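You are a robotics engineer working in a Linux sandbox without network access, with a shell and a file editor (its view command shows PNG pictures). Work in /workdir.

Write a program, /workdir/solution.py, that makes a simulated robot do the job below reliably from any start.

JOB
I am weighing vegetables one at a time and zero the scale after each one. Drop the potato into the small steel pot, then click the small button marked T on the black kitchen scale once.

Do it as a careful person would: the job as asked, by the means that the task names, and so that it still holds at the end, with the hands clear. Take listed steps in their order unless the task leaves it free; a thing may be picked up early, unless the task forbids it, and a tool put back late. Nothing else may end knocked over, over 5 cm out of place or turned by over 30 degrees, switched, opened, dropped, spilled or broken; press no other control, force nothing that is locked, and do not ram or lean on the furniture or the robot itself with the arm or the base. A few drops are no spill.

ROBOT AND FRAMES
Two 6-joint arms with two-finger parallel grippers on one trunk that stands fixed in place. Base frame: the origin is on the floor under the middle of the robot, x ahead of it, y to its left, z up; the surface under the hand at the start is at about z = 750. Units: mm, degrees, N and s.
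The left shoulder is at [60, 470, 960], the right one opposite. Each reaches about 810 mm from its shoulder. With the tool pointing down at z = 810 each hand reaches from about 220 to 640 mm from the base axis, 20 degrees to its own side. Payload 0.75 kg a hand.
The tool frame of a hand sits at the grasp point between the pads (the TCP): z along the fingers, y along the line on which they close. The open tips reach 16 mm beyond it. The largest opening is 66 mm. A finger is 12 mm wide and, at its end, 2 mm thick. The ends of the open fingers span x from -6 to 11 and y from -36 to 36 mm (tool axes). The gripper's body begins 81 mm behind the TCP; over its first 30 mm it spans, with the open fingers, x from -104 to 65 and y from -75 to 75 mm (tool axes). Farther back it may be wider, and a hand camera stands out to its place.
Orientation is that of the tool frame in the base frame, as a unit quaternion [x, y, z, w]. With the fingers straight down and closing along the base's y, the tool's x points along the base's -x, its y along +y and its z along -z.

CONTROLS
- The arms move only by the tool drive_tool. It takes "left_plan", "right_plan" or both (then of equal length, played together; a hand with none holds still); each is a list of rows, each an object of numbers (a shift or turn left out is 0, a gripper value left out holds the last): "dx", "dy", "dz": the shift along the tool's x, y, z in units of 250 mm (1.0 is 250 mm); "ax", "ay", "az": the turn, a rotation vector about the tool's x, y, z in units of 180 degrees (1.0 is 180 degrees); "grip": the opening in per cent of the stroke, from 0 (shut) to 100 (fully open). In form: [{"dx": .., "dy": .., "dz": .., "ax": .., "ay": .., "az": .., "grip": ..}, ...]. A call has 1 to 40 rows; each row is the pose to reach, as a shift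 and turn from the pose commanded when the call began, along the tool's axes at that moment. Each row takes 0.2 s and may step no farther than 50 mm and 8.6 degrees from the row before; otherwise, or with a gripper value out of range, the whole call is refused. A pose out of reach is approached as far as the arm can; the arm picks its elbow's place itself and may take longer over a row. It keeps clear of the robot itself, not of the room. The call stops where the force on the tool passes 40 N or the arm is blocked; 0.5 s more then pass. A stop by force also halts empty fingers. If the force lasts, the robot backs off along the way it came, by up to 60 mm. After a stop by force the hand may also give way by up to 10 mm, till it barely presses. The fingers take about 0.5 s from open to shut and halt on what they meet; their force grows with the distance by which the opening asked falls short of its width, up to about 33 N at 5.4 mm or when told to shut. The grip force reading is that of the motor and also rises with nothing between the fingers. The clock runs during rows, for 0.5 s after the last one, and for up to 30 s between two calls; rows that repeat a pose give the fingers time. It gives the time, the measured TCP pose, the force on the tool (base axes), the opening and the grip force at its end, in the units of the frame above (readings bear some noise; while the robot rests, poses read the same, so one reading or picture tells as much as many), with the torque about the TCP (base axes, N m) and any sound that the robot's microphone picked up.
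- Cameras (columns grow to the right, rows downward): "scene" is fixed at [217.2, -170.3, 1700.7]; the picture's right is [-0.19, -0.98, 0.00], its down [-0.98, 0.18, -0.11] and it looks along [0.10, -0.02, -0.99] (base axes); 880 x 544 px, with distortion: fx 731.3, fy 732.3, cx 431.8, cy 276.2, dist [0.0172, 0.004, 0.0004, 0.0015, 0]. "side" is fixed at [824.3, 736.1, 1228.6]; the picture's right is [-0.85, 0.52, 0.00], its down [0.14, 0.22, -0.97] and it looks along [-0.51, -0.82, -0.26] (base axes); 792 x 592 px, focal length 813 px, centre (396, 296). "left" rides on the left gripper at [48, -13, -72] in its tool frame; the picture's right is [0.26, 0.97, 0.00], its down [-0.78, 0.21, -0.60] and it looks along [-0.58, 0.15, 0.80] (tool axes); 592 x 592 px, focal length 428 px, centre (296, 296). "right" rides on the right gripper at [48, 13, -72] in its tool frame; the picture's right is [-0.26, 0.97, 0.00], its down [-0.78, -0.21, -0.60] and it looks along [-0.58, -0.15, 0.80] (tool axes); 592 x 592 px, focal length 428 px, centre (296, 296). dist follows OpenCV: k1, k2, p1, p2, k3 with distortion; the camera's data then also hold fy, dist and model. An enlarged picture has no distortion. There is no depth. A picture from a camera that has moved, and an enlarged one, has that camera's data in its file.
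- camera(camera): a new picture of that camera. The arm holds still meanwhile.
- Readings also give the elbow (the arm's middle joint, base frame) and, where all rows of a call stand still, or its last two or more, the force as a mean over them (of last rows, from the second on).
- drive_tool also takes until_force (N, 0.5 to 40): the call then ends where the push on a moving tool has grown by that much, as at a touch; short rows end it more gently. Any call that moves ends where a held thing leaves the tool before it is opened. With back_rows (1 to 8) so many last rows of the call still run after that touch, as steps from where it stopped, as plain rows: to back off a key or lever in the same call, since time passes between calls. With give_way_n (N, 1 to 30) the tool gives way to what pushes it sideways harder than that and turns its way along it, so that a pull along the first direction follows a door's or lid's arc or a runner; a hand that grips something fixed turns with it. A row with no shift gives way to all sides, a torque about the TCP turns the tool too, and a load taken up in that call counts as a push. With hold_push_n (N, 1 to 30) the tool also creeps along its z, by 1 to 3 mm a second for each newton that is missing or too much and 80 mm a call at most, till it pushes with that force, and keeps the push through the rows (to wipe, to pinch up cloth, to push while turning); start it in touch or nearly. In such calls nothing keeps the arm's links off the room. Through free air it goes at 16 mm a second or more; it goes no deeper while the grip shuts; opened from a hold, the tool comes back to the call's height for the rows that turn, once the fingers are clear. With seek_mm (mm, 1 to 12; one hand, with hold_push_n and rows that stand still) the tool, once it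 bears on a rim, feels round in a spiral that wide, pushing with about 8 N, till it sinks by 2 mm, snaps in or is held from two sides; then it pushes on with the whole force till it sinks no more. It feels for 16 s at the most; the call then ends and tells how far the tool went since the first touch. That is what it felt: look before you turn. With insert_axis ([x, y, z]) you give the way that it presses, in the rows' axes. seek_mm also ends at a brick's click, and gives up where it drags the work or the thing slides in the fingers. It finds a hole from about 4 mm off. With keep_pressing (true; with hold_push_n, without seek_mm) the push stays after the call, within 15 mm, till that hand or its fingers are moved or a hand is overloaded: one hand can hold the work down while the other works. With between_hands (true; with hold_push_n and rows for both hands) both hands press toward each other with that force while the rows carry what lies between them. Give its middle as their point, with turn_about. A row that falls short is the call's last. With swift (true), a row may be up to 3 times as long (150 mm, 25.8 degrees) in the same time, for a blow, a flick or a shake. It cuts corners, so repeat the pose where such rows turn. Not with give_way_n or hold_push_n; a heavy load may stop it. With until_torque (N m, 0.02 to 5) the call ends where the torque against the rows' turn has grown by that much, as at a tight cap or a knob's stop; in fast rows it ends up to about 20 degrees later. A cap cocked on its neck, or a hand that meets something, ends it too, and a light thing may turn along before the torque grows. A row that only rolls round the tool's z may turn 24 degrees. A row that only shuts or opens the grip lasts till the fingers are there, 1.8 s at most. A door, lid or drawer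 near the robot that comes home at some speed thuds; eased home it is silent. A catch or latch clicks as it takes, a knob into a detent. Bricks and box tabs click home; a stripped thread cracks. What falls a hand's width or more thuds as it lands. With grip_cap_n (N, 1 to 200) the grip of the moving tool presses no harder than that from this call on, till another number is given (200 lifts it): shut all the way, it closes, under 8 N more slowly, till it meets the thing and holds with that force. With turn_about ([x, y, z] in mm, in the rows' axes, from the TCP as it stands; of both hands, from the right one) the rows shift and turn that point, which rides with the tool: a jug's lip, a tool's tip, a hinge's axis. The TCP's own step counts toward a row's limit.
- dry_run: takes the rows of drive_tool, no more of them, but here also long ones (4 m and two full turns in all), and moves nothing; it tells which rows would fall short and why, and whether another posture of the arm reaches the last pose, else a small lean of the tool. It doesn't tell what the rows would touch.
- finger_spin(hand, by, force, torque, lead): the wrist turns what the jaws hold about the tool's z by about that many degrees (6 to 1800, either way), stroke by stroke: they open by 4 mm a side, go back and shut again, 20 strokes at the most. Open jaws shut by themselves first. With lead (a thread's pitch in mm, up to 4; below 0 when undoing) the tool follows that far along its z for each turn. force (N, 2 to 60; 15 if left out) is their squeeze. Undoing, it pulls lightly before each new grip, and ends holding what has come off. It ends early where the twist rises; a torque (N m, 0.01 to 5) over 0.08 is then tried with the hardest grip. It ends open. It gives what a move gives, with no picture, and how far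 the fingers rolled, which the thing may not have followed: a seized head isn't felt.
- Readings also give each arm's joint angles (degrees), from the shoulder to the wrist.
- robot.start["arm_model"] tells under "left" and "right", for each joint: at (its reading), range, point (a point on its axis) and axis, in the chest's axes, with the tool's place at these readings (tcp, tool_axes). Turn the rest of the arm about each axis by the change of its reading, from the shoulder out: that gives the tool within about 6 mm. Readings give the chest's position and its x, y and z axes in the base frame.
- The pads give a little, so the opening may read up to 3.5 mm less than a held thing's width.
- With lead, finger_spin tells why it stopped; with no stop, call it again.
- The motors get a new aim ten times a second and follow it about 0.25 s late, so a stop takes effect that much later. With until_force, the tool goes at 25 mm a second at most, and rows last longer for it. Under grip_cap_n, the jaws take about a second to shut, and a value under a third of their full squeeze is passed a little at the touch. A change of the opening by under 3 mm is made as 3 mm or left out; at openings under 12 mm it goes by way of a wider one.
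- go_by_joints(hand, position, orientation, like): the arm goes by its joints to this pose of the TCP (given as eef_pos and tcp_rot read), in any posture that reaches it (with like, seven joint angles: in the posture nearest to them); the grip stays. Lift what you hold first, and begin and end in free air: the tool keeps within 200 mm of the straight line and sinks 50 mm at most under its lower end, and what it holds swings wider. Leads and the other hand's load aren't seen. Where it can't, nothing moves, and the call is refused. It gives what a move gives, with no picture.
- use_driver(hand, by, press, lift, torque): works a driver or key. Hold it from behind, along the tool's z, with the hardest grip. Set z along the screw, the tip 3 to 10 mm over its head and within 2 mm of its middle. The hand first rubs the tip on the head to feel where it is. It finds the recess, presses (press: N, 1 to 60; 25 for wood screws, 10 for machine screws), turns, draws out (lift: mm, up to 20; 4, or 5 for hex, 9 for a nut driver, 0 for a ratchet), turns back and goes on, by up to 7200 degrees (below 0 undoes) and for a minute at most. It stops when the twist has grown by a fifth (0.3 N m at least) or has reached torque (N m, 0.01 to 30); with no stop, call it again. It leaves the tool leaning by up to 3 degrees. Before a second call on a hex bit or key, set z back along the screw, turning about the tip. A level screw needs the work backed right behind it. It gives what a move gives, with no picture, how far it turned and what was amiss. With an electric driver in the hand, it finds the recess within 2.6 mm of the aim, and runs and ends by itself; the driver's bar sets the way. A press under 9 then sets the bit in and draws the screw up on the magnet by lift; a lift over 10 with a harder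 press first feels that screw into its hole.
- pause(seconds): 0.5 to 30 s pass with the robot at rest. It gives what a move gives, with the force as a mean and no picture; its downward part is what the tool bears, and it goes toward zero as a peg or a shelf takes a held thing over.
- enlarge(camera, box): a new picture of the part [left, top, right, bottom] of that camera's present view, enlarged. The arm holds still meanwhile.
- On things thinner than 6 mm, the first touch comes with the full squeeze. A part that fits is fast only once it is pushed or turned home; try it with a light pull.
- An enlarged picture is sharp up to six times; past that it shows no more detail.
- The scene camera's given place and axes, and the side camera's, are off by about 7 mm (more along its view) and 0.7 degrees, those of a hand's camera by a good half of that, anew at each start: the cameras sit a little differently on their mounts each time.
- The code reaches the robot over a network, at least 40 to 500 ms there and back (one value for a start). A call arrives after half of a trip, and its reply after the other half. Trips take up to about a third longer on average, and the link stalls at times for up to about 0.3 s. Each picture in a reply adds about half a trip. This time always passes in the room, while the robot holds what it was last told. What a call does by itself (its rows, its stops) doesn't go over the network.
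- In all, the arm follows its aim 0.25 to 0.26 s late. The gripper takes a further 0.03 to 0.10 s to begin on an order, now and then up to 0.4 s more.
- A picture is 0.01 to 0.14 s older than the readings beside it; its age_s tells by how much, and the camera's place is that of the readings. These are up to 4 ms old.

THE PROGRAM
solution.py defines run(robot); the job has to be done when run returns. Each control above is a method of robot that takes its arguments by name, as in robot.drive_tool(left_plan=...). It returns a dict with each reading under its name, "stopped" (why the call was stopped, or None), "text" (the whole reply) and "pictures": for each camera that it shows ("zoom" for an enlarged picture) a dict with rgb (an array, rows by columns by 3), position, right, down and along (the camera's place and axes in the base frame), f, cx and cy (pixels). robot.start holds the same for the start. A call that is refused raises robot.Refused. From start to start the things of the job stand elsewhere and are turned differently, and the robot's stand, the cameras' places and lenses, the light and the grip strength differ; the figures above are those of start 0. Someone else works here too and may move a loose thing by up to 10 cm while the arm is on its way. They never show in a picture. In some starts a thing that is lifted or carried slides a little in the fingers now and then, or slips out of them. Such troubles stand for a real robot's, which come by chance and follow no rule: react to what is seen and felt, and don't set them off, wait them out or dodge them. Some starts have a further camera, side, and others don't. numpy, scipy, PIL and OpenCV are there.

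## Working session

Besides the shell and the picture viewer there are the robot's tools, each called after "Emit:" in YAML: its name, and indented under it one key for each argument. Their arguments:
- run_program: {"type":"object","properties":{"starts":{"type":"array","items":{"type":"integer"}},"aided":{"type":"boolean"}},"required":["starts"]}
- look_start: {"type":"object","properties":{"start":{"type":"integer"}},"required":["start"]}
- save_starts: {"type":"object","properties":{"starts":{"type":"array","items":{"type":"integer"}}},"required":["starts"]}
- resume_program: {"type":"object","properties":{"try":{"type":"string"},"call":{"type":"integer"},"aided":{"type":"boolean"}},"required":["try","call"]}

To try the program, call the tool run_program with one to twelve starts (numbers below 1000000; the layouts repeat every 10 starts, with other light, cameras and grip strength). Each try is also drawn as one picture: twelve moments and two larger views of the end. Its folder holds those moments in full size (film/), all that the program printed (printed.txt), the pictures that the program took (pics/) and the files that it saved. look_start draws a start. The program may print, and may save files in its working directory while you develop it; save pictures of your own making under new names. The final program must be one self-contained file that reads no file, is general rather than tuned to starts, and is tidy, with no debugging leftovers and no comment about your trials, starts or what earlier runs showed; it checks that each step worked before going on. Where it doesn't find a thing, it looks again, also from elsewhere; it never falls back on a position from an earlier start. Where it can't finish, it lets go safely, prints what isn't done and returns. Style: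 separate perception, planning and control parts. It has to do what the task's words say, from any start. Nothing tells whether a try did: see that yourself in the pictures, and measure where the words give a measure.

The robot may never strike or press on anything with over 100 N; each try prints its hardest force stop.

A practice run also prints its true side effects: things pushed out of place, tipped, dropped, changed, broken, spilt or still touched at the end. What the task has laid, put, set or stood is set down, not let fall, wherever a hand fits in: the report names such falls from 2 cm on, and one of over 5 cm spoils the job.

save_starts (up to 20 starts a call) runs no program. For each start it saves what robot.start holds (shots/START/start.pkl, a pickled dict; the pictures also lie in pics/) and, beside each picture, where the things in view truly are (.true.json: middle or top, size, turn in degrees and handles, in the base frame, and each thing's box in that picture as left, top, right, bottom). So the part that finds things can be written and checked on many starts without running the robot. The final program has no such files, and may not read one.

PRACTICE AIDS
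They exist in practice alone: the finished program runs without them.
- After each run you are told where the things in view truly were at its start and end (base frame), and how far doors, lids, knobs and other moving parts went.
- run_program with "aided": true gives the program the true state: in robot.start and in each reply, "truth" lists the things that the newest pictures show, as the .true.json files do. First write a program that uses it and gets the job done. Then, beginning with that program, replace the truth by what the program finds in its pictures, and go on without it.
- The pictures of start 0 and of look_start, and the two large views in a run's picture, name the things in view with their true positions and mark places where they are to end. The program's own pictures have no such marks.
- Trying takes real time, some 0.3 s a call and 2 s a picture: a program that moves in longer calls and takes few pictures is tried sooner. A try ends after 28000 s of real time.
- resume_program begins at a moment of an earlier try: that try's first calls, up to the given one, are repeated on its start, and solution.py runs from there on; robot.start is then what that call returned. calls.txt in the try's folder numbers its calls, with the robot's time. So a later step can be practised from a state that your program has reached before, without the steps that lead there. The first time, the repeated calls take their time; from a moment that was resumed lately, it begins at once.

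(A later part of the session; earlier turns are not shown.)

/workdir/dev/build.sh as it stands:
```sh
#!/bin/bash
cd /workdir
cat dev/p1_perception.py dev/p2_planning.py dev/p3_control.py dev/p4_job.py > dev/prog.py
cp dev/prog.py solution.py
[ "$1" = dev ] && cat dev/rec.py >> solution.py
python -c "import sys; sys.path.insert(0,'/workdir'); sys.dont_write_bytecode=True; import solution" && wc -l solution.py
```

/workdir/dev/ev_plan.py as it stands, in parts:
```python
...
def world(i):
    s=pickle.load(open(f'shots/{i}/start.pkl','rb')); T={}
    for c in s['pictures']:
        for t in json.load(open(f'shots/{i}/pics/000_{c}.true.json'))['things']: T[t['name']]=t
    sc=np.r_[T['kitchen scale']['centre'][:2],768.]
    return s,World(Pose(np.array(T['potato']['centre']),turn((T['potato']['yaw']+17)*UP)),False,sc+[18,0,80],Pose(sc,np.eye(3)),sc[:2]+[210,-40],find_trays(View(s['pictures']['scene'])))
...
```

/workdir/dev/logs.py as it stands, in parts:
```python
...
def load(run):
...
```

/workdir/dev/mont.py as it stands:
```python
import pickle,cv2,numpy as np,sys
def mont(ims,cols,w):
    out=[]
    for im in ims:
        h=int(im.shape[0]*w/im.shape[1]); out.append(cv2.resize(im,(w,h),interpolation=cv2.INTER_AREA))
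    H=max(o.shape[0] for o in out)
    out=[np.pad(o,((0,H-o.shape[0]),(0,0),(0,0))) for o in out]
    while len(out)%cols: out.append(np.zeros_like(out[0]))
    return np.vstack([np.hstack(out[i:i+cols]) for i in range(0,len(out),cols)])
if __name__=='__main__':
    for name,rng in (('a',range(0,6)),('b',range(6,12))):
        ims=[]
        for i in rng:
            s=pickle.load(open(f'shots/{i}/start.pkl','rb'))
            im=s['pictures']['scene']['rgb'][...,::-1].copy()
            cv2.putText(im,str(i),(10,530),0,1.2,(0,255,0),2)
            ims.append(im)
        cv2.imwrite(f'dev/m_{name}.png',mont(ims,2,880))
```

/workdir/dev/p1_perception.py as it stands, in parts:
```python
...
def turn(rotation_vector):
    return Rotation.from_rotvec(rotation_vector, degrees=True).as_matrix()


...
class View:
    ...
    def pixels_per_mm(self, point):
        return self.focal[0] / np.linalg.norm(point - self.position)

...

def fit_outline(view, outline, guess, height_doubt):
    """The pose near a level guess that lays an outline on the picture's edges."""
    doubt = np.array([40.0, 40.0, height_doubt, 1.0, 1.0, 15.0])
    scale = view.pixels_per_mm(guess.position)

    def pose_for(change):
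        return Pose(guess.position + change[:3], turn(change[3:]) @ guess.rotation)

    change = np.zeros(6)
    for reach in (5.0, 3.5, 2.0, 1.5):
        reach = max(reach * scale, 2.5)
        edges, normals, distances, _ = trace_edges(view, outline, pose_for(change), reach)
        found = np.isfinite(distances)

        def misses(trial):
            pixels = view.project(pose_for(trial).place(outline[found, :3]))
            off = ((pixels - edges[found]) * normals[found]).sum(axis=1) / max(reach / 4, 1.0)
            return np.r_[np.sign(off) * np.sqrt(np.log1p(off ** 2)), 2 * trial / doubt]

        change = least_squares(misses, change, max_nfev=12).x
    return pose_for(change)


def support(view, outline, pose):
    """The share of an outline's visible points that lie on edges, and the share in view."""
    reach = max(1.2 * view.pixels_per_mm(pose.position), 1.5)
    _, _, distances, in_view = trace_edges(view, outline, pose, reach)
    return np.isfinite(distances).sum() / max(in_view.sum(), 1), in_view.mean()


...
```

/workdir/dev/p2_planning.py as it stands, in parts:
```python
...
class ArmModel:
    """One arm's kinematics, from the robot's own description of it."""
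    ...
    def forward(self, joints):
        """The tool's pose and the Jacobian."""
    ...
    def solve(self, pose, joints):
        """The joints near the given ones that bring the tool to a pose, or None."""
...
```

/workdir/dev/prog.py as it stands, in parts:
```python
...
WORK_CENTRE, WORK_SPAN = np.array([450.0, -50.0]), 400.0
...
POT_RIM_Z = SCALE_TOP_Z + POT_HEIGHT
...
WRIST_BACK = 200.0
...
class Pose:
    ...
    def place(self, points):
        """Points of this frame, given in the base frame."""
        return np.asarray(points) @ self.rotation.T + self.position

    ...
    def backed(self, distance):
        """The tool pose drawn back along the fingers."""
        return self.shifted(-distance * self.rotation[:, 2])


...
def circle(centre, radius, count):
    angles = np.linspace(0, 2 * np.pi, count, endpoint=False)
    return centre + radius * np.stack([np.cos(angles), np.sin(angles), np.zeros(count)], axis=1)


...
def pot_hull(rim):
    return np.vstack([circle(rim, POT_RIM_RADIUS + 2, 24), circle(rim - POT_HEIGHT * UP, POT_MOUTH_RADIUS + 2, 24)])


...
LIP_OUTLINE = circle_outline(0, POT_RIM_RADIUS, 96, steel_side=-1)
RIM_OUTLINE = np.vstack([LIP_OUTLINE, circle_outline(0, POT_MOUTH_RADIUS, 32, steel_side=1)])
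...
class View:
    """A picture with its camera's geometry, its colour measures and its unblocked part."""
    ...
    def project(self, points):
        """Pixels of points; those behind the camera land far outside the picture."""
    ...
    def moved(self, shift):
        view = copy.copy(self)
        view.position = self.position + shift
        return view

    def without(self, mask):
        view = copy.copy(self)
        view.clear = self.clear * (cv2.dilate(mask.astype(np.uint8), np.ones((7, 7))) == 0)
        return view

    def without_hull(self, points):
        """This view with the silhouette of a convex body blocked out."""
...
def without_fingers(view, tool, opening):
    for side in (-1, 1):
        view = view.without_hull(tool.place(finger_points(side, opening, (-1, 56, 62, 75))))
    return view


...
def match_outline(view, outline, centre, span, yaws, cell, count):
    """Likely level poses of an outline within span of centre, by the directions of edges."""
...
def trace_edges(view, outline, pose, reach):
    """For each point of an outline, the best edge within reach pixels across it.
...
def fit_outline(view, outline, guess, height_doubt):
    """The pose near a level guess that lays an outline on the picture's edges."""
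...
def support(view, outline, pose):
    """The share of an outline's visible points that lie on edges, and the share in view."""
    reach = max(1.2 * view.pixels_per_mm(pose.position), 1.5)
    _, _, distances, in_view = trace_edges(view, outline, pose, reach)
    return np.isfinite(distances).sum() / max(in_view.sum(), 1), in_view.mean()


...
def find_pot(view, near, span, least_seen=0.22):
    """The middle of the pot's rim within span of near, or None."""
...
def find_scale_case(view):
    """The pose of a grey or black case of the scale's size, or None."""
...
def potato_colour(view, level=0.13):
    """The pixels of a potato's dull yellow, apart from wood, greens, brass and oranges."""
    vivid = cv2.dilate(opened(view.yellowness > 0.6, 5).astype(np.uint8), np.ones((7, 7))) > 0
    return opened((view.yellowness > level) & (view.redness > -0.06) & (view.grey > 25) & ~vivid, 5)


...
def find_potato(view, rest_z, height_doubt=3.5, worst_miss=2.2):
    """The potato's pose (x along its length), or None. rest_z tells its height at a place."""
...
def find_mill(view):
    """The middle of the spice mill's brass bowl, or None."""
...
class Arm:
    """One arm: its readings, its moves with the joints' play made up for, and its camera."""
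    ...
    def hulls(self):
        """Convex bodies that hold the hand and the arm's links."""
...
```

View /workdir/dev/v.png

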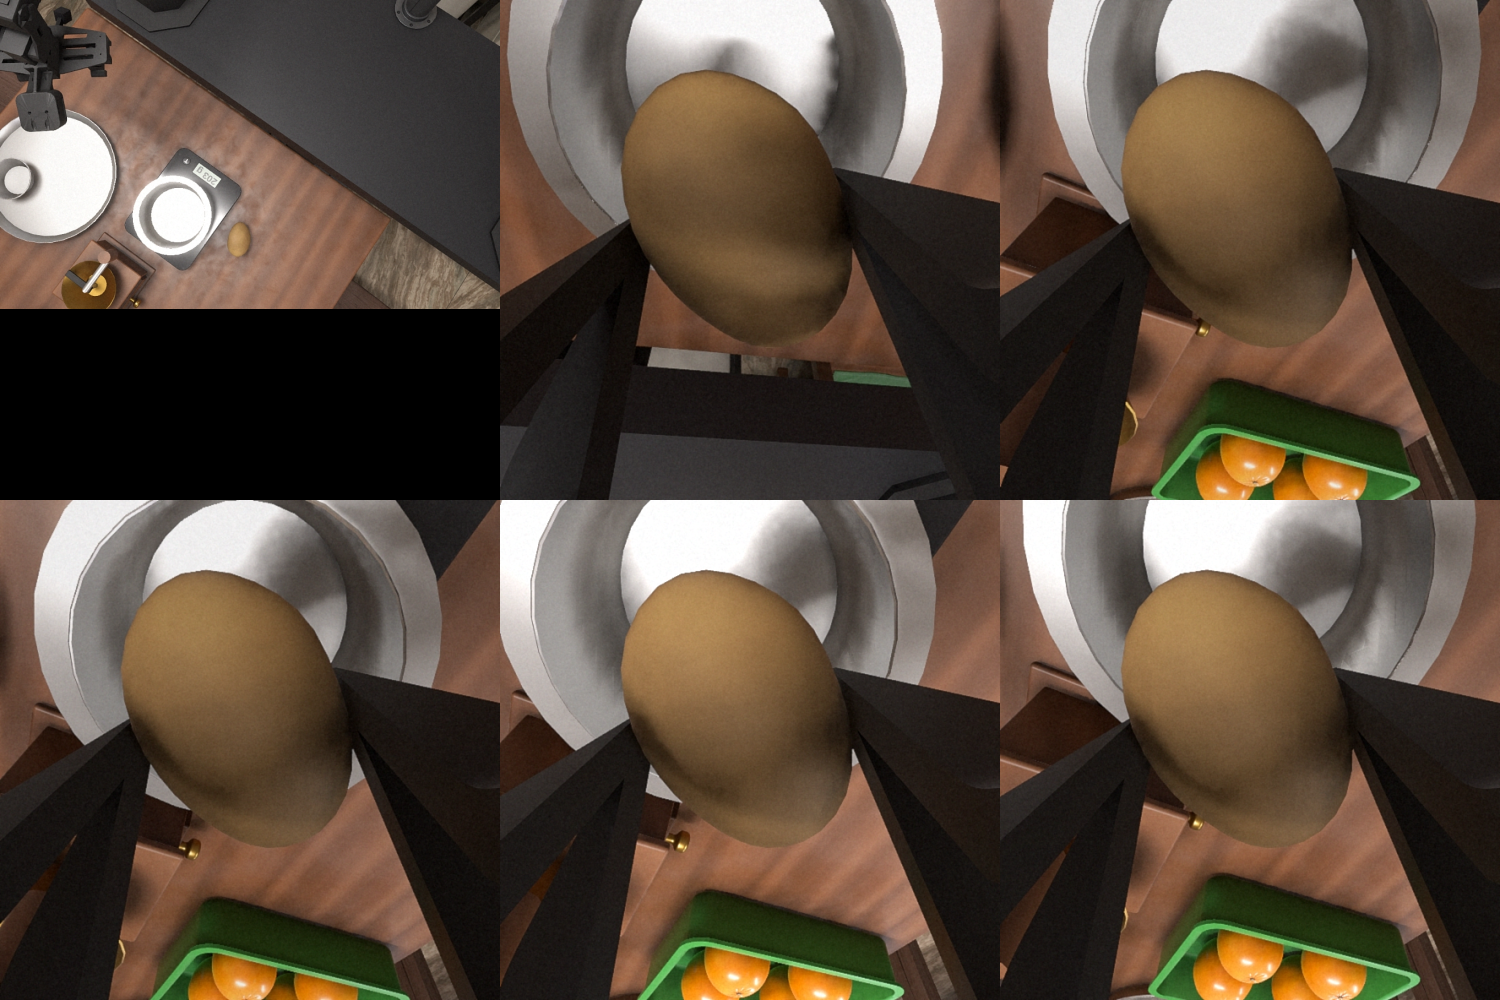

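```bash
cd /workdir; sed -n 325,345p dev/p1_perception.py; cat > dev/ev_pot.py <<'E'
import sys, pickle, numpy as np, cv2
sys.path.insert(0,'/workdir/dev'); sys.dont_write_bytecode=True
from prog import *
from mont import mont
log=pickle.load(open(sys.argv[1]+'/rec.pkl','rb'))
ims=[]
shift=np.array([1.7,4,5.8])
for k in map(int,sys.argv[2:]):
    n,kw,rep=log[k]
    prev=[r for n_,_,r in log[:k] if 'right_eef_pos' in r][-1]
    pose=Pose(np.array(prev['right_eef_pos']),Rotation.from_quat(prev['right_tcp_rot']).as_matrix())
    pic=rep['pictures']['right']
    view=without_fingers(View(pic).moved(pose.rotation@shift),pose,prev['right_opening'])
    view=view.without(potato_colour(view))
    im=np.ascontiguousarray(pic['rgb']).copy(); im[view.clear==0]//=2
    near=np.array([435,-163,850.])
    print(k)
    for j,guess in enumerate(match_outline(view, RIM_OUTLINE, near, 130, [0.0], 1.5, 4)):
        p = fit_outline(view, RIM_OUTLINE, guess, 5.0)
        print('  ',guess.position,p.position.round(1),np.round(support(view, LIP_OUTLINE, p),2))
        if j==0:
            for q in view.project(p.place(RIM_OUTLINE[:,:3])): cv2.circle(im,tuple(np.round(q).astype(int)),2,(255,0,0),-1)
    ims.append(im)
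m=mont(ims,3,500)
cv2.imwrite('/workdir/dev/v.png',m[...,::-1])
E
python dev/ev_pot.py runs/006_start20 21 30 32 34 36 44
```

```text
    """Likely level poses of an outline within span of centre, by the directions of edges."""
    half = int(np.linalg.norm(outline[:, :2], axis=1).max() / cell) + 3
    reach = int(span / cell)
    axis = cell * np.arange(-reach - half, reach + half + 1)
    plane = centre + lattice(axis, axis, [0.0])[:, :, 0]
    seen = cv2.erode(view.sees(plane).astype(np.float32), np.ones((3, 3)))
    signed = outline[:, 6].any()
    image = view.sample(view.steeliness if signed else view.shade, plane)
    dx, dy = np.gradient(np.atleast_3d(cv2.GaussianBlur(image, (0, 0), 1.0)), axis=(0, 1))
    energy = (dx * dx + dy * dy).sum(axis=2, keepdims=True) + 0.025 ** 2
    if signed:
        field = np.dstack([dx, dy]) / np.sqrt(energy)
    else:
        field = np.dstack([(dx * dx - dy * dy).sum(axis=2), 2 * (dx * dy).sum(axis=2)]) / energy
    field = (field * seen[..., None]).astype(np.float32)

    scores = []
    for yaw in yaws:
        rotation = turn(yaw * UP)
        cells = np.round(outline[:, :3] @ rotation.T / cell)[:, :2].astype(int) + half
        nx, ny, _ = (outline[:, 3:6] @ rotation.T).T
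21
   [ 435. -160.  850.] [ 438.  -159.5  848.7] [0.72 0.3 ]
   [ 445.5 -158.5  850. ] [ 438.3 -159.5  848.8] [0.62 0.3 ]
   [ 424.5 -161.5  850. ] [ 429.4 -160.7  847.7] [0.3  0.31]
   [ 364.5 -157.   850. ] [ 366.5 -160.   850.4] [0.32 0.46]
30
   [ 435. -157.  850.] [ 433.4 -158.6  848.6] [0.82 0.29]
   [ 424.5 -161.5  850. ] [ 433.  -158.5  848.9] [0.79 0.29]
   [ 445.5 -154.   850. ] [ 433.4 -158.5  848.4] [0.93 0.29]
   [ 460.5 -292.   850. ] [ 464.  -294.   850.1] [0.32 0.26]
32
   [ 433.5 -160.   850. ] [ 431.5 -161.   849. ] [0.57 0.36]
   [504.  -74.5 850. ] [500.3 -76.  852.2] [0.5  0.35]
   [ 439.5 -290.5  850. ] [ 438.1 -289.6  850. ] [0.28 0.26]
   [ 423.  -164.5  850. ] [ 423.5 -166.8  849.2] [0.5  0.33]
34
   [ 432.  -158.5  850. ] [ 431.  -159.5  848.9] [0.42 0.32]
   [ 442.5 -155.5  850. ] [ 431.1 -159.4  848.9] [0.45 0.32]
   [ 421.5 -161.5  850. ] [ 430.8 -159.6  849. ] [0.57 0.31]
   [514.5 -62.5 850. ] [515.2 -63.1 849.9] [0.62 0.35]
36
   [ 433.5 -158.5  850. ] [ 430.7 -161.1  848.8] [0.43 0.22]
   [ 423.  -170.5  850. ] [ 431.  -161.2  848.1] [0.65 0.24]
   [501. -70. 850.] [500.4 -69.3 850.2] [0.56 0.38]
   [498.  -80.5 850. ] [502.6 -79.3 848.2] [0.53 0.38]
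44
   [ 432.  -158.5  850. ] [ 432.7 -158.   848.8] [0.68 0.29]
   [ 442.5 -154.   850. ] [ 432.7 -157.9  848.7] [0.79 0.29]
   [ 421.5 -164.5  850. ] [ 432.9 -157.9  848.4] [1.   0.29]
   [ 462. -292.  850.] [ 460.9 -291.2  852.2] [0.19 0.22]
```

View /workdir/dev/v.png

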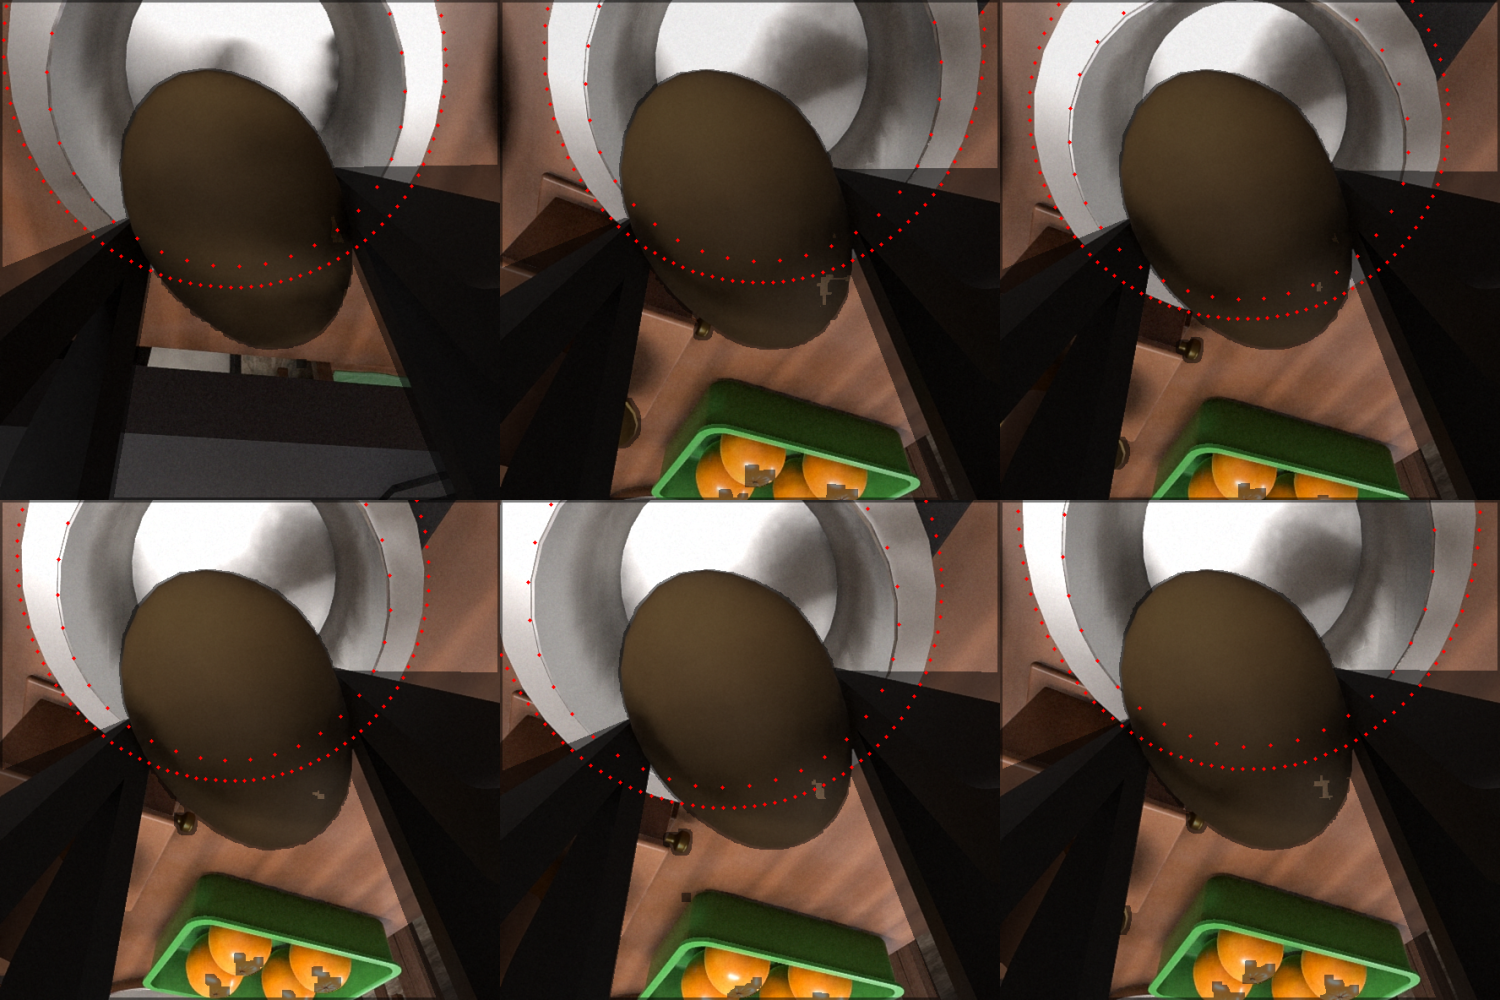

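```bash
cd /workdir; cat > dev/t.py <<'E'
import sys, pickle, numpy as np, cv2
sys.path.insert(0,'/workdir/dev'); sys.dont_write_bytecode=True
from prog import *
log=pickle.load(open('runs/006_start20/rec.pkl','rb'))
shift=np.array([1.7,4,5.8])
for k in (34,36):
    n,kw,rep=log[k]
    prev=[r for n_,_,r in log[:k] if 'right_eef_pos' in r][-1]
    pose=Pose(np.array(prev['right_eef_pos']),Rotation.from_quat(prev['right_tcp_rot']).as_matrix())
    pic=rep['pictures']['right']
    view=without_fingers(View(pic).moved(pose.rotation@shift),pose,prev['right_opening'])
    view=view.without(potato_colour(view))
    for z in (840,844,848,852):
        g=match_outline(view, RIM_OUTLINE, np.array([435,-163,z*1.]), 130, [0.0], 1.5, 1)[0]
        p=fit_outline(view, RIM_OUTLINE, g, 5.0)
        print(z,g.position,p.position.round(1),Rotation.from_matrix(p.rotation).as_rotvec(degrees=True).round(1),np.round(support(view, LIP_OUTLINE, p),2))
    guess=Pose(np.array([432,-158.5,850]),np.eye(3))
    e,nm,d,iv=trace_edges(view,RIM_OUTLINE,guess,15)
    px=view.project(guess.place(RIM_OUTLINE[:,:3]))
    print(np.round(((e-px)*nm).sum(1)[iv],1), np.isfinite(d[iv]).mean())
E
python dev/t.py
```

```text
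840 [ 433.5 -160.   840. ] [ 432.8 -159.4  846.4] [0.2 0.1 0. ] [1.   0.32]
844 [ 436.5 -160.   844. ] [ 432.9 -159.3  846.5] [ 0.2  0.1 -0. ] [1.   0.32]
848 [ 432.  -158.5  848. ] [ 432.8 -159.4  846.6] [ 0.2  0.1 -1.4] [1.   0.33]
852 [ 433.5 -158.5  852. ] [ 431.4 -159.8  850.6] [0.1 0.2 4.1] [0.23 0.31]
[-7.  -6.5 -7.5 -7.5 -7.5 -8.  -9.  -8.5 -8.5 -9.5 -9.5 -9.  -2.5 -3.5
 -3.5 -3.  -3.5 -3.5 -3.5 -3.5 -3.5 -3.5 -4.5 -3.5 -4.  -4.5 -4.  -4.
 -4.  -3.5 -3.5 -3.  -3.5 -4.  -4.  -4.  -2.  -2.  -2.5 -2.5  1.5  0.5
 -0.5 -0.5] 1.0
840 [ 433.5 -161.5  840. ] [ 432.8 -160.3  846. ] [ 0.1 -0.2  0.1] [0.96 0.25]
844 [ 435.  -161.5  844. ] [ 432.9 -160.3  846. ] [ 0.1 -0.2  0.1] [0.96 0.25]
848 [ 433.5 -158.5  848. ] [ 432.9 -160.2  846.1] [ 0.1 -0.  -0.6] [0.96 0.25]
852 [ 433.5 -160.   852. ] [ 429.8 -160.9  850.5] [0.  0.3 3.8] [0.45 0.23]
[ -5.    1.  -11.5 -12.5 -12.  -12.5 -13.5 -13.  -13.5 -14.5 -14.  -14.5
  15.   -2.5  -3.   -3.   -3.   -4.   -3.5  -3.5  -4.   -5.   -5.   -8.
  -8.5  -8.5  -8.   -8.    1.    0.5   0.   -0.5   3.    1.5   0.5 -12. ] 1.0
```

```bash
cd /workdir; python - <<'E'
import re
p='dev/p1_perception.py'; s=open(p).read()
a=s.index('def fit_outline('); b=s.index('def support(')
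s=s[:a]+'''def fit_outline(view, outline, guess, height_doubt):
    """The pose near a level guess that lays an outline on the picture's edges."""
    prior = np.diag(2 / np.array([40.0, 40.0, height_doubt, 1.0, 1.0, 15.0])) ** 2
    scale = view.pixels_per_mm(guess.position)

    def pose_for(change):
        return Pose(guess.position + change[:3], turn(change[3:]) @ guess.rotation)

    change = np.zeros(6)
    for reach in np.maximum(scale * np.array([6.0, 5.0, 3.5, 2.0, 1.5]), 2.5):
        edges, normals, distances, _ = trace_edges(view, outline, pose_for(change), reach)
        found = np.isfinite(distances)
        trials = change + 0.01 * np.eye(7, 6, -1)
        pixels = np.array([view.project(pose_for(trial).place(outline[found, :3])) for trial in trials])
        misses = ((pixels - edges[found]) * normals[found]).sum(axis=2) / max(reach / 4, 1.0)
        slopes, step = (misses[1:] - misses[0]) / 0.01, np.zeros(6)
        for leeway in (3.0, 2.0, 1.5, 1.0, 1.0, 1.0):
            weighted = slopes / (1 + ((misses[0] + step @ slopes) / leeway) ** 2)
            step = -np.linalg.solve(weighted @ slopes.T + prior, weighted @ misses[0] + prior @ change)
        change = change + step
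    return pose_for(change)


'''+s[b:]
open(p,'w').write(s)
E
dev/build.sh dev; python dev/t.py; python dev/ev_pot.py runs/006_start20 21 30 32 34 36 44; cat dev/ev_scene.py; cat dev/ev_plan.py
```

```text
1373 solution.py
840 [ 433.5 -160.   840. ] [ 432.8 -159.4  846.4] [0.2 0.1 0. ] [1.   0.32]
844 [ 436.5 -160.   844. ] [ 432.8 -159.3  846.4] [0.2 0.1 0. ] [1.   0.32]
848 [ 432.  -158.5  848. ] [ 432.9 -159.3  846.4] [0.2 0.1 0. ] [1.   0.32]
852 [ 433.5 -158.5  852. ] [ 432.8 -159.3  846.5] [0.2 0.1 0. ] [1.   0.32]
[-7.  -6.5 -7.5 -7.5 -7.5 -8.  -9.  -8.5 -8.5 -9.5 -9.5 -9.  -2.5 -3.5
 -3.5 -3.  -3.5 -3.5 -3.5 -3.5 -3.5 -3.5 -4.5 -3.5 -4.  -4.5 -4.  -4.
 -4.  -3.5 -3.5 -3.  -3.5 -4.  -4.  -4.  -2.  -2.  -2.5 -2.5  1.5  0.5
 -0.5 -0.5] 1.0
840 [ 433.5 -161.5  840. ] [ 432.7 -160.2  846. ] [ 0.  -0.3  0. ] [0.96 0.25]
844 [ 435.  -161.5  844. ] [ 432.7 -160.2  846. ] [ 0.1 -0.2 -0. ] [0.96 0.25]
848 [ 433.5 -158.5  848. ] [ 432.7 -160.2  846. ] [ 0.1 -0.2 -0. ] [0.96 0.25]
852 [ 433.5 -160.   852. ] [ 432.8 -160.2  846.1] [ 0.1 -0.2 -0. ] [0.96 0.25]
[ -5.    1.  -11.5 -12.5 -12.  -12.5 -13.5 -13.  -13.5 -14.5 -14.  -14.5
  15.   -2.5  -3.   -3.   -3.   -4.   -3.5  -3.5  -4.   -5.   -5.   -8.
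  -8.5  -8.5  -8.   -8.    1.    0.5   0.   -0.5   3.    1.5   0.5 -12. ] 1.0
21
   [ 435. -160.  850.] [ 437.3 -159.6  846.9] [1.  0.3]
   [ 445.5 -158.5  850. ] [ 437.3 -159.5  847. ] [1.  0.3]
   [ 424.5 -161.5  850. ] [ 437.2 -159.5  846.9] [1.  0.3]
   [ 364.5 -157.   850. ] [ 363.6 -157.9  848.5] [0.41 0.46]
30
   [ 435. -157.  850.] [ 433.7 -158.2  847. ] [1.   0.29]
   [ 424.5 -161.5  850. ] [ 433.6 -158.2  847. ] [1.   0.29]
   [ 445.5 -154.   850. ] [ 433.8 -158.3  847. ] [1.   0.29]
   [ 460.5 -292.   850. ] [ 463.4 -293.8  851.2] [0.5  0.25]
32
   [ 433.5 -160.   850. ] [ 434.2 -160.6  846.2] [1.   0.35]
   [504.  -74.5 850. ] [498.6 -77.3 853.2] [0.55 0.34]
   [ 439.5 -290.5  850. ] [ 435.1 -290.2  850.5] [0.38 0.25]
   [ 423.  -164.5  850. ] [ 434.1 -160.6  846.3] [1.   0.35]
34
   [ 432.  -158.5  850. ] [ 432.8 -159.4  846.5] [1.   0.32]
   [ 442.5 -155.5  850. ] [ 432.9 -159.3  846.4] [1.   0.32]
   [ 421.5 -161.5  850. ] [ 432.8 -159.3  846.4] [1.   0.32]
   [514.5 -62.5 850. ] [515.5 -62.6 849.8] [0.59 0.35]
36
   [ 433.5 -158.5  850. ] [ 432.7 -160.2  846.1] [0.96 0.25]
   [ 423.  -170.5  850. ] [ 432.7 -160.2  846.1] [0.96 0.25]
   [501. -70. 850.] [501.  -70.9 850.5] [0.58 0.38]
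   [498.  -80.5 850. ] [495.1 -79.7 852.9] [0.5  0.35]
44
   [ 432.  -158.5  850. ] [ 433.2 -157.6  846.8] [1.   0.29]
   [ 442.5 -154.   850. ] [ 433.2 -157.6  846.8] [1.   0.29]
   [ 421.5 -164.5  850. ] [ 433.2 -157.6  846.8] [1.   0.29]
   [ 462. -292.  850.] [ 458.2 -295.   849.8] [0.42 0.2 ]
import sys,json,pickle,time; sys.path.insert(0,'dev')
from p1_perception import *
np.set_printoptions(precision=1,suppress=True,linewidth=200)
for i in map(int,sys.argv[1:]):
    s=pickle.load(open(f'shots/{i}/start.pkl','rb')); T={}
    for c in s['pictures']:
        for t in json.load(open(f'shots/{i}/pics/000_{c}.true.json'))['things']: T[t['name']]=t
    t0=time.time(); v=View(s['pictures']['scene'])
    pot=find_pot(v,np.r_[WORK_CENTRE,POT_RIM_Z],WORK_SPAN); t1=time.time()
    sc=find_scale_cases(v if pot is None else v.without_hull(pot_hull(pot))); t2=time.time()
    po=find_potato(v,lambda p:772.); mill=find_mill(v)
    tool=Pose(np.array(s['right_eef_pos']),Rotation.from_quat(s['right_tcp_rot']).as_matrix()); hv=View(s['pictures']['right'])
    sh,q=find_camera_shift(hv,tool)
    print(i,'pot',None if pot is None else pot-T['small steel pot']['centre']-[0,0,40],'scale',[((a.position-T['kitchen scale']['centre'])[:2],round(a.yaw,1)) for a in sc[:1]],
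      'potato',None if po is None else (po.position-T['potato']['centre'],round((po.yaw-T['potato']['yaw']+90)%180-90)),'mill',None if mill is None else mill-np.array(T['kitchen scale']['centre'][:2])-[210,-40],'cam',sh,round(q,2),'t %.1f %.1f'%(t1-t0,t2-t1))
import sys,json,pickle,time; sys.path.insert(0,'dev')
from prog import *
np.set_printoptions(precision=1,suppress=True,linewidth=200)
def st(r):
    p,c=r
    return None if p is None else f"{np.round(p.position,1)} yaw {(p.yaw+360)%360-180:.0f} lean {lean_of(p.rotation):.0f} roll {np.degrees(np.arcsin(p.rotation[2,1])):.0f} cost {c:.1f}"
def world(i):
    s=pickle.load(open(f'shots/{i}/start.pkl','rb')); T={}
    for c in s['pictures']:
        for t in json.load(open(f'shots/{i}/pics/000_{c}.true.json'))['things']: T[t['name']]=t
    sc=np.r_[T['kitchen scale']['centre'][:2],768.]
    return s,World(Pose(np.array(T['potato']['centre']),turn((T['potato']['yaw']+17)*UP)),False,sc+[18,0,80],Pose(sc,np.eye(3)),sc[:2]+[210,-40],find_trays(View(s['pictures']['scene'])))
if __name__=='__main__':
  for i in range(10):
    s,w=world(i); M={h:ArmModel(s,h) for h in PARKING}
    for h in M:
        t=time.time(); r=plan_grasp(w,M[h],upright(*PARKING[h])); print(i,h,'grasp',st(r),'%.1fs'%(time.time()-t), None if r[0] is None else M[h].posture(r[0]))
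    now=r[0] or upright(*PARKING['right'])
    t=time.time(); r=plan_release(w,M['right'],now,56); print('   release',st(r),'%.1fs'%(time.time()-t),M['right'].posture(r[0]))
    t=time.time(); r=plan_press(w,M['right'],r[0],12); print('   press',st(r),'%.1fs'%(time.time()-t),M['right'].posture(r[0]))
  for h,p in LOOKOUTS: print(h,p,M[h].posture(upright(*p)))
```

```bash
cd /workdir; cat > dev/ev_scene.py <<'E'
import sys,json,pickle,time; sys.path.insert(0,'dev'); sys.dont_write_bytecode=True
from prog import *
np.set_printoptions(precision=1,suppress=True,linewidth=200)
for i in map(int,sys.argv[1:]):
    s=pickle.load(open(f'shots/{i}/start.pkl','rb')); T={}
    for c in s['pictures']:
        for t in json.load(open(f'shots/{i}/pics/000_{c}.true.json'))['things']: T[t['name']]=t
    t0=time.time(); v=View(s['pictures']['scene'])
    for h in ('left','right'):
        class R: start=s
        for hull in Arm(R,h).hulls(): v=v.without_hull(hull)
    pot=find_pot(v,np.r_[WORK_CENTRE,POT_RIM_Z],WORK_SPAN); t1=time.time()
    sc=find_scale_case(v if pot is None else v.without_hull(pot_hull(pot))); t2=time.time()
    po=find_potato(v,lambda p:772.); mill=find_mill(v)
    print(i,'pot',None if pot is None else (pot-T['small steel pot']['centre']-[0,0,40],np.round(support(v,LIP_OUTLINE,Pose(pot,np.eye(3))),2)*10),'scale',sc and ((sc.position-T['kitchen scale']['centre'])[:2],round(sc.yaw,1)),
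      'potato',None if po is None else (po.position-T['potato']['centre'],round((po.yaw-T['potato']['yaw']+90)%180-90)),'mill',None if mill is None else mill-np.array(T['kitchen scale']['centre'][:2])-[210,-40],'t %.1f %.1f'%(t1-t0,t2-t1))
E
python dev/ev_scene.py $(seq 0 19) | sed 's/array//g;s/np.float64//g'; python dev/ev_plan.py
```

```text
0 pot (([12. , -9.9,  9. ]), ([10., 10.])) scale (([ 15. , -10.6]), (-0.0)) potato (([ 14.7, -10.1,  -0.1]), 15) mill None t 0.2 0.6
1 pot (([-23.4,  23.6,  -4.6]), ([10. ,  7.2])) scale (([-27.9,  22.9]), (-0.0)) potato (([-23.5,  21.7,  -0.1]), 18) mill [-30.4  23.6] t 0.1 0.6
2 pot (([-2.1,  0. , -0.6]), ([10., 10.])) scale (([-0.2,  0. ]), (1.0)) potato (([-4.8, -0.5, -0. ]), 18) mill [-1.3  2.6] t 0.1 0.5
3 pot (([ -2.6, -10.2,  -0.2]), ([10. ,  7.2])) scale (([ -1.2, -11. ]), (-0.5)) potato (([ -4.7, -11.8,  -0.3]), 18) mill None t 0.1 0.5
4 pot (([13.7,  3.6,  3.3]), ([8.1, 7.7])) scale (([25.1,  4.5]), (-0.2)) potato (([15.5,  6.4, -0.1]), 15) mill None t 0.1 0.6
5 pot (([-7.8,  5.9,  8.7]), ([ 8.4, 10. ])) scale (([-7.6,  7.7]), (0.0)) potato (([-4.3,  8.1, -0.1]), 14) mill [-1.3  6.6] t 0.1 0.6
6 pot (([11.8,  7. ,  1.4]), ([10. ,  4.8])) scale None potato (([13.4,  7.4, -0.1]), 20) mill None t 0.1 0.6
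7 pot (([16.8,  9.1,  4.4]), ([9.7, 6.6])) scale None potato (([17.5, 11.9,  0.2]), 22) mill [22.9  8.9] t 0.1 0.6
8 pot (([-7.1, 18.8, -8.3]), ([10., 10.])) scale (([-10.9,  19. ]), (1.2)) potato (([-10.6,  16.7,  -0.1]), 23) mill [-12.   19.3] t 0.1 0.5
9 pot (([-11.7,   8.6,  -1.3]), ([9.6, 7.7])) scale (([-16.6,   9.7]), (0.6)) potato (([-11.6,   9. ,  -0. ]), 19) mill [-12.4   9.9] t 0.1 0.5
10 pot (([-10.8,  -1.2,  -1.3]), ([10. ,  6.7])) scale (([-8.6, -1.3]), (-0.5)) potato (([-9.1, -1.7, -0.2]), 14) mill [-12.6  -1.5] t 0.1 0.5
11 pot (([8. , 6.1, 4.3]), ([10. ,  5.8])) scale None potato (([7.1, 8.3, 0.1]), 21) mill [13.9  3.7] t 0.1 0.6
12 pot (([-6. ,  7.9, -2.1]), ([10., 10.])) scale (([-12.5,   8.2]), (-0.2)) potato (([-8.1,  7. ,  0. ]), 15) mill [-7.9  8.6] t 0.1 0.5
13 pot (([ -0.6, -15.5,  -0.2]), ([10. ,  6.8])) scale None potato (([ -3.4, -17.7,  -0.1]), 21) mill [  0.4 -13. ] t 0.1 0.6
14 pot (([ 4.7, -7.8,  7.6]), ([10., 10.])) scale (([  0.6, -10.8]), (0.1)) potato None mill [ 12.4 -11.3] t 0.1 0.5
15 pot (([ 1.5,  6.5, -2.3]), ([ 7., 10.])) scale (([2.4, 5.6]), (-0.8)) potato (([ 2.5,  5.1, -0.2]), 18) mill [ 8.4 11.5] t 0.1 0.5
16 pot (([-4.6, -7.4, -4.7]), ([ 8.4, 10. ])) scale (([-3.8, -8.1]), (0.4)) potato (([-3.1, -9.5, -0.3]), 14) mill None t 0.1 0.5
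17 pot (([-0.7,  5.1,  5.4]), ([ 7.6, 10. ])) scale (([-0.2,  4.7]), (0.3)) potato (([-2.3,  8.6,  0. ]), 25) mill [3.7 6.8] t 0.1 0.5
18 pot (([-3.3, -9.6, -1.5]), ([10., 10.])) scale (([ -1.1, -10.3]), (-0.2)) potato (([ -5.5, -10.5,  -0.1]), 20) mill [-2.5 -8.1] t 0.1 0.5
19 pot (([-11.5,   8.3,  -0.3]), ([10. ,  4.9])) scale None potato (([-7.8,  9.1, -0. ]), 20) mill None t 0.1 0.5
0 left grasp [407.  -19.6 773.3] yaw 45 lean 20 roll -5 cost 4.6 0.0s [48.5 60.5 48.  20.8 66.4 87.1]
0 right grasp [405.  -20.8 780. ] yaw 20 lean 20 roll -12 cost 5.9 0.1s [ 59.3  53.4  60.9 -22.   63.6  50. ]
   release [ 441.1 -157.8  828. ] yaw 35 lean 0 roll 0 cost 2.4 0.2s [39.3 36.5 80.9  0.  62.7  3.8]
   press [ 337.2 -213.2  799.4] yaw 28 lean 5 roll -1 cost 0.7 0.0s [ 43.9  20.4 117.4  -3.3  37.8  18.4]
1 left grasp [281.5  44.4 774. ] yaw 22 lean 0 roll 0 cost 1.1 0.0s [62.5 40.  86.5  0.1 53.6 84.4]
1 right grasp [281.2  45.  774. ] yaw 32 lean 0 roll 0 cost 0.6 0.0s [66.8 55.3 55.8  0.  68.9 34.7]
   release [ 391.2 -108.   820. ] yaw 32 lean 0 roll 0 cost 1.9 0.3s [47.5 36.9 81.9  0.  61.3 15.5]
   press [ 287.2 -163.2  799.4] yaw 28 lean 5 roll -1 cost 0.5 0.1s [ 55.   21.1 116.1  -4.5  38.8  30.5]
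2 left grasp [467.8  37.7 774.6] yaw -75 lean 10 roll 3 cost 1.3 0.0s [ 45.8  55.6  55.7   2.8  59.1 -30.6]
2 right grasp None 0.0s None
   release [ 391.1 -107.8  828. ] yaw 35 lean 0 roll 0 cost 1.4 0.1s [47.6 36.2 81.4  0.  62.4 12.5]
   press [ 287.2 -163.2  799.4] yaw 28 lean 5 roll -1 cost 0.7 0.1s [ 55.   21.1 116.   -4.5  38.9  30.4]
3 left grasp [381.1  36.  773.7] yaw 41 lean 15 roll -5 cost 2.5 0.1s [48.3 47.8 72.5 17.2 56.2 80.5]
3 right grasp [379.5  36.  776.6] yaw 53 lean 10 roll -8 cost 9.7 0.2s [60.6 61.1 44.2 -9.3 70.  11. ]
   release [ 390.3 -107.   828. ] yaw 53 lean 0 roll 0 cost 1.9 0.3s [47.7 36.2 81.5 -0.  62.4 -5.2]
   press [ 287.2 -163.2  799.4] yaw 28 lean 5 roll -1 cost 1.2 0.1s [ 55.   21.1 116.1  -4.5  38.8  30.5]
4 left grasp [371.1  88.8 774. ] yaw -56 lean 0 roll -0 cost 1.0 0.0s [50.8 41.9 82.5 -0.  55.6 -5.3]
4 right grasp [368.   87.9 782.6] yaw -49 lean 20 roll 18 cost 9.3 0.1s [ 65.5  63.8  39.3 -15.8  63.4 118.1]
   release [439.7 -63.4 828. ] yaw -64 lean 0 roll -0 cost 2.4 0.4s [ 47.   49.7  55.8   0.   74.4 110.4]
   press [ 337.2 -113.2  799.4] yaw 28 lean 5 roll -1 cost 1.6 0.1s [53.4 30.7 98.4 -3.7 46.9 27.9]
5 left grasp [562.3  -1.8 773. ] yaw 177 lean 40 roll 8 cost 8.4 0.0s [  48.3   63.8   48.3  -31.6   35.6 -118.1]
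5 right grasp None 0.0s None
   release [ 491.1 -157.8  828. ] yaw 35 lean 0 roll 0 cost 1.4 0.1s [35.9 44.2 66.4 -0.  69.4  0.9]
   press [ 387.2 -213.2  799.4] yaw 28 lean 5 roll -1 cost 0.7 0.1s [ 38.9  25.4 108.2  -2.4  41.7  12.7]
6 left grasp [341.9  38.3 774. ] yaw -76 lean 0 roll -0 cost 1.1 0.0s [ 56.9  45.9  74.5  -0.   59.6 -19.2]
6 right grasp [340.1  45.5 774.3] yaw 104 lean 5 roll -0 cost 1.2 0.0s [ 60.4  58.8  49.    3.4  68.5 -44.8]
   release [ 437.1 -106.3  828. ] yaw 104 lean 0 roll 0 cost 1.5 0.2s [ 44.   42.4  69.9  -0.   67.7 -60.1]
   press [ 337.2 -163.2  799.4] yaw 28 lean 5 roll -1 cost 1.5 0.1s [ 49.1  25.2 108.6  -3.6  41.9  23.8]
7 left grasp [491.3  57.7 774.2] yaw 25 lean 5 roll -4 cost 1.3 0.0s [44.4 61.1 44.3 -2.2 70.1 70.1]
7 right grasp [484.2  56.6 782.6] yaw 55 lean 35 roll -16 cost 16.6 0.0s [ 57.   64.   43.9 -28.3  46.7  22.3]
   release [ 440.2 -106.9  828. ] yaw 55 lean 0 roll 0 cost 2.4 0.5s [ 43.7  42.8  69.1  -0.   68.1 -11.2]
   press [ 337.2 -163.2  799.4] yaw 28 lean 5 roll -1 cost 1.2 0.1s [ 49.1  25.2 108.6  -3.6  41.9  23.7]
8 left grasp [435.7 -19.1 775.6] yaw 47 lean 15 roll -8 cost 4.6 0.1s [48.7 62.4 42.6 12.8 66.  92.5]
8 right grasp [433.9 -20.7 780.3] yaw 23 lean 20 roll -13 cost 10.2 0.2s [ 56.7  57.1  53.4 -21.3  66.3  44. ]
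   release [ 441.  -157.7  828. ] yaw 38 lean 0 roll 0 cost 2.4 0.5s [39.3 36.5 80.8  0.  62.7  1.7]
   press [ 337.2 -213.2  799.4] yaw 28 lean 5 roll -1 cost 0.8 0.1s [ 43.8  20.4 117.4  -3.3  37.8  18.4]
9 left grasp [300.9  34.5 774. ] yaw -41 lean 0 roll -0 cost 0.7 0.0s [61.  42.9 80.7  0.  56.5 20. ]
9 right grasp [300.4  34.  774. ] yaw -51 lean 0 roll -0 cost 1.3 0.0s [ 64.5  54.9  56.7   0.   68.4 115.4]
   release [ 439.5 -113.5  828. ] yaw -66 lean 0 roll -0 cost 2.3 0.4s [ 43.2  41.8  71.    0.1  67.2 109.2]
   press [ 337.2 -163.2  799.4] yaw 28 lean 5 roll -1 cost 1.6 0.1s [ 49.1  25.2 108.6  -3.6  41.9  23.7]
right (330, -380, 1050, 35) [ 18.4 -14.  107.1  -0.   87.  -16.6]
left (330, 380, 1050, -35) [ 18.4 -14.  107.   -0.   87.  -16.6]
right (280, -130, 1070, 10) [57.1  9.  76.6  0.  94.4 47.1]
left (300, 120, 1050, -20) [55.5 12.8 75.2  0.  92.  35.5]
right (450, -300, 1030, 100) [ 23.6  13.   78.7  -0.   88.3 -76.5]
left (480, 220, 1030, -110) [ 30.8  27.3  56.9  -0.   95.8 -79.3]
right (300, -200, 1070, -50) [48.4  0.4 87.7  0.  91.9 98.3]
```

View /workdir/runs/006_start25/pics/000_side.png

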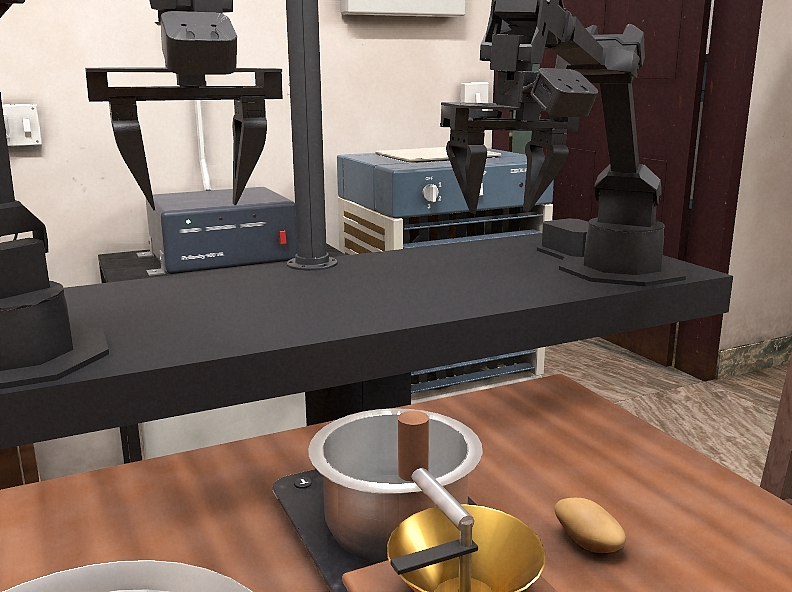

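View /workdir/runs/006_start25/pics/004_scene.png

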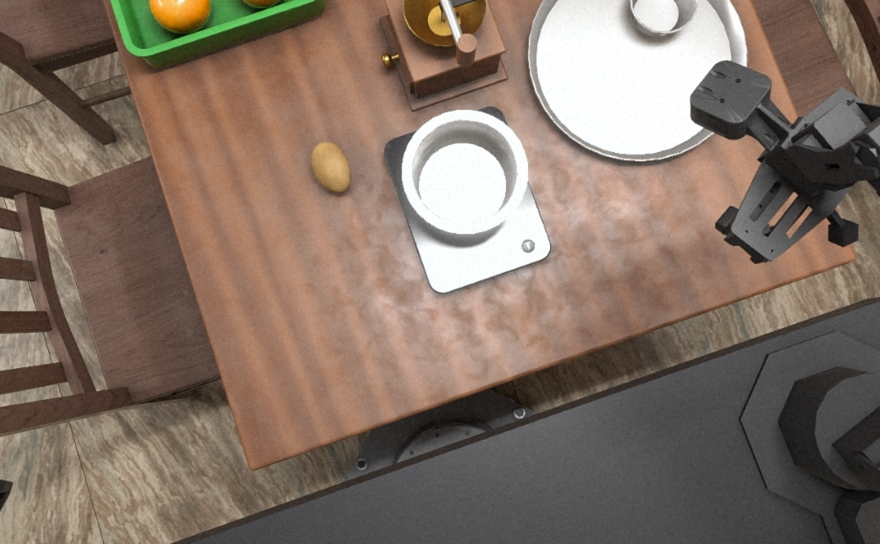

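```bash
cd /workdir; cat > dev/t.py <<'E'
import sys; sys.path.insert(0,'dev'); sys.dont_write_bytecode=True
from ev_plan import *
s,w=world(5); M=ArmModel(s,'left')
print(M.limits, M.shoulder, w.potato.position, w.potato.yaw)
for e in (60,50,44,40,35,30,25,20,10,0):
    p,_=M.forward(np.array([45,60,e,0,50,0.])); print(e, np.linalg.norm(p.backed(WRIST_BACK).position-M.shoulder).round(1))
for i in range(0,20):
    s=pickle.load(open(f'shots/{i}/start.pkl','rb')); print(i, ArmModel(s,'left').shoulder, ArmModel(s,'right').shoulder, end=' | ')
E
python dev/t.py; cat runs/006_start25/calls.txt | head; ls runs/003_start5; cat runs/003_start5/printed.txt | cut -c1-220 | head -60
```

```text
[[-175.  175.]
 [-104.   70.]
 [   2.  178.]
 [-175.  175.]
 [-105.  126.]
 [-175.  175.]] [ 59.9 469.9 960. ] [568.  -3. 772.] -170.0
60 551.6
50 571.3
44 581.0
40 586.6
35 592.6
30 597.5
25 601.2
20 603.8
10 605.5
0 602.7
0 [ 60.1 470.1 959.9] [  59.9 -469.9  959.9] | 1 [ 60.2 470.1 960.1] [  60.  -469.9  960.1] | 2 [ 60.  470.  959.9] [  59.8 -470.   959.9] | 3 [ 60.2 470.1 959.9] [  60.  -469.9  959.9] | 4 [ 59.9 469.9 959.9] [  59.9 -470.1  959.9] | 5 [ 59.9 469.9 960. ] [  59.7 -470.1  960. ] | 6 [ 60.2 470.  960.1] [  60.2 -470.   960.1] | 7 [ 60.1 470.  960. ] [  59.9 -470.   960. ] | 8 [ 59.8 470.1 960. ] [  59.6 -469.9  960. ] | 9 [ 60.  469.9 960.1] [  60.  -470.1  960.1] | 10 [ 60.2 469.9 960.1] [  60.  -470.1  960.1] | 11 [ 59.8 469.9 960. ] [  59.8 -470.1  960. ] | 12 [ 59.9 470.  959.8] [  59.9 -470.   959.8] | 13 [ 60.2 470.1 959.9] [  60.2 -469.9  959.9] | 14 [ 60.1 470.  960.1] [  60.1 -470.   960.1] | 15 [ 60.1 470.  960. ] [  59.9 -470.   960. ] | 16 [ 60.1 470.1 960. ] [  60.1 -469.9  960. ] | 17 [ 59.9 469.8 960. ] [  59.9 -470.2  960. ] | 18 [ 60.1 470.1 959.9] [  59.9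 -469.9  959.9] | 19 [ 60.2 470.1 960.1] [  60.  -469.9  960.1] | 1 3.7 s drive_tool
2 6.3 s drive_tool
3 6.4 s camera
4 8.7 s drive_tool
5 8.8 s camera
6 9.5 s camera
7 11.6 s drive_tool
8 11.8 s camera
9 12.4 s camera
10 14.6 s drive_tool
calls.txt
film
film.png
log.pkl
pics
printed.txt
solution.py
move left t 3.1 err [ 2.6  1.  -1.6] [-0.6  0.2  0.1] F [11.8, -4.6, 4.0] open 65.9 0.1 stop None []
move right t 4.8 err [ 1.9  1.5 -0.6] [-0.2  0.8  0.2] F [13.4, 5.5, 6.6] open 65.9 0.1 stop None []
look right t 8.1 err [-2.2 -4.6  3.2] [ 0.  -1.  -0.1] F [-10.9, -14.0, -8.3] open 65.9 0.0 stop None []
look_tilt right t 10.3 err [ 1.6  3.1 -9.7] [-1.   1.  -0.2] F [11.1, 14.4, 2.1] open 65.9 0.1 stop None []
look45 right t 13.2 err [-2.3 -1.9  5.4] [ 1.  -0.3  0.2] F [-8.8, -4.6, -8.1] open 65.9 0.0 stop None []
look90 right t 16.2 err [0.6 1.1 2.9] [ 0.4 -0.4 -0.2] F [-17.5, -8.0, -8.3] open 65.9 0.0 stop None []
look-45 right t 21.8 err [ 1.5 -2.3 -0.2] [-0.4 -0.2  0.3] F [-14.5, -18.7, -9.0] open 65.9 0.0 stop None []
pot right t 25.5 err [-1.8  1.9  0.3] [-0.1  0.1 -0.5] F [-22.5, -16.2, -6.1] open 65.9 0.0 stop None []
b1 right t 28.1 err [  4.1  -2.5 -13.2] [-0.6  1.3  0.3] F [16.0, 10.5, -0.8] open 65.9 0.0 stop None []
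b2 right t 30.1 err [ 1.3  3.1 16.3] [ 1.3 -1.8 -0.2] F [3.5, 1.3, 6.5] open 65.9 0.0 stop None []
b3 right t 32.0 err [10.5 12.3 45.9] [ 3.8 -4.2  0.2] F [3.8, 2.7, 1.3] open 65.9 0.1 stop stopped in row 3 (right hand): the force on the tool passed its limit at 44 N (the readings are from after the stop); the command
move right t 34.5 err [ -3.5  -0.6 -11.3] [-1.5  1.7  0.1] F [-0.8, -1.0, -10.1] open 65.9 0.0 stop None []
```

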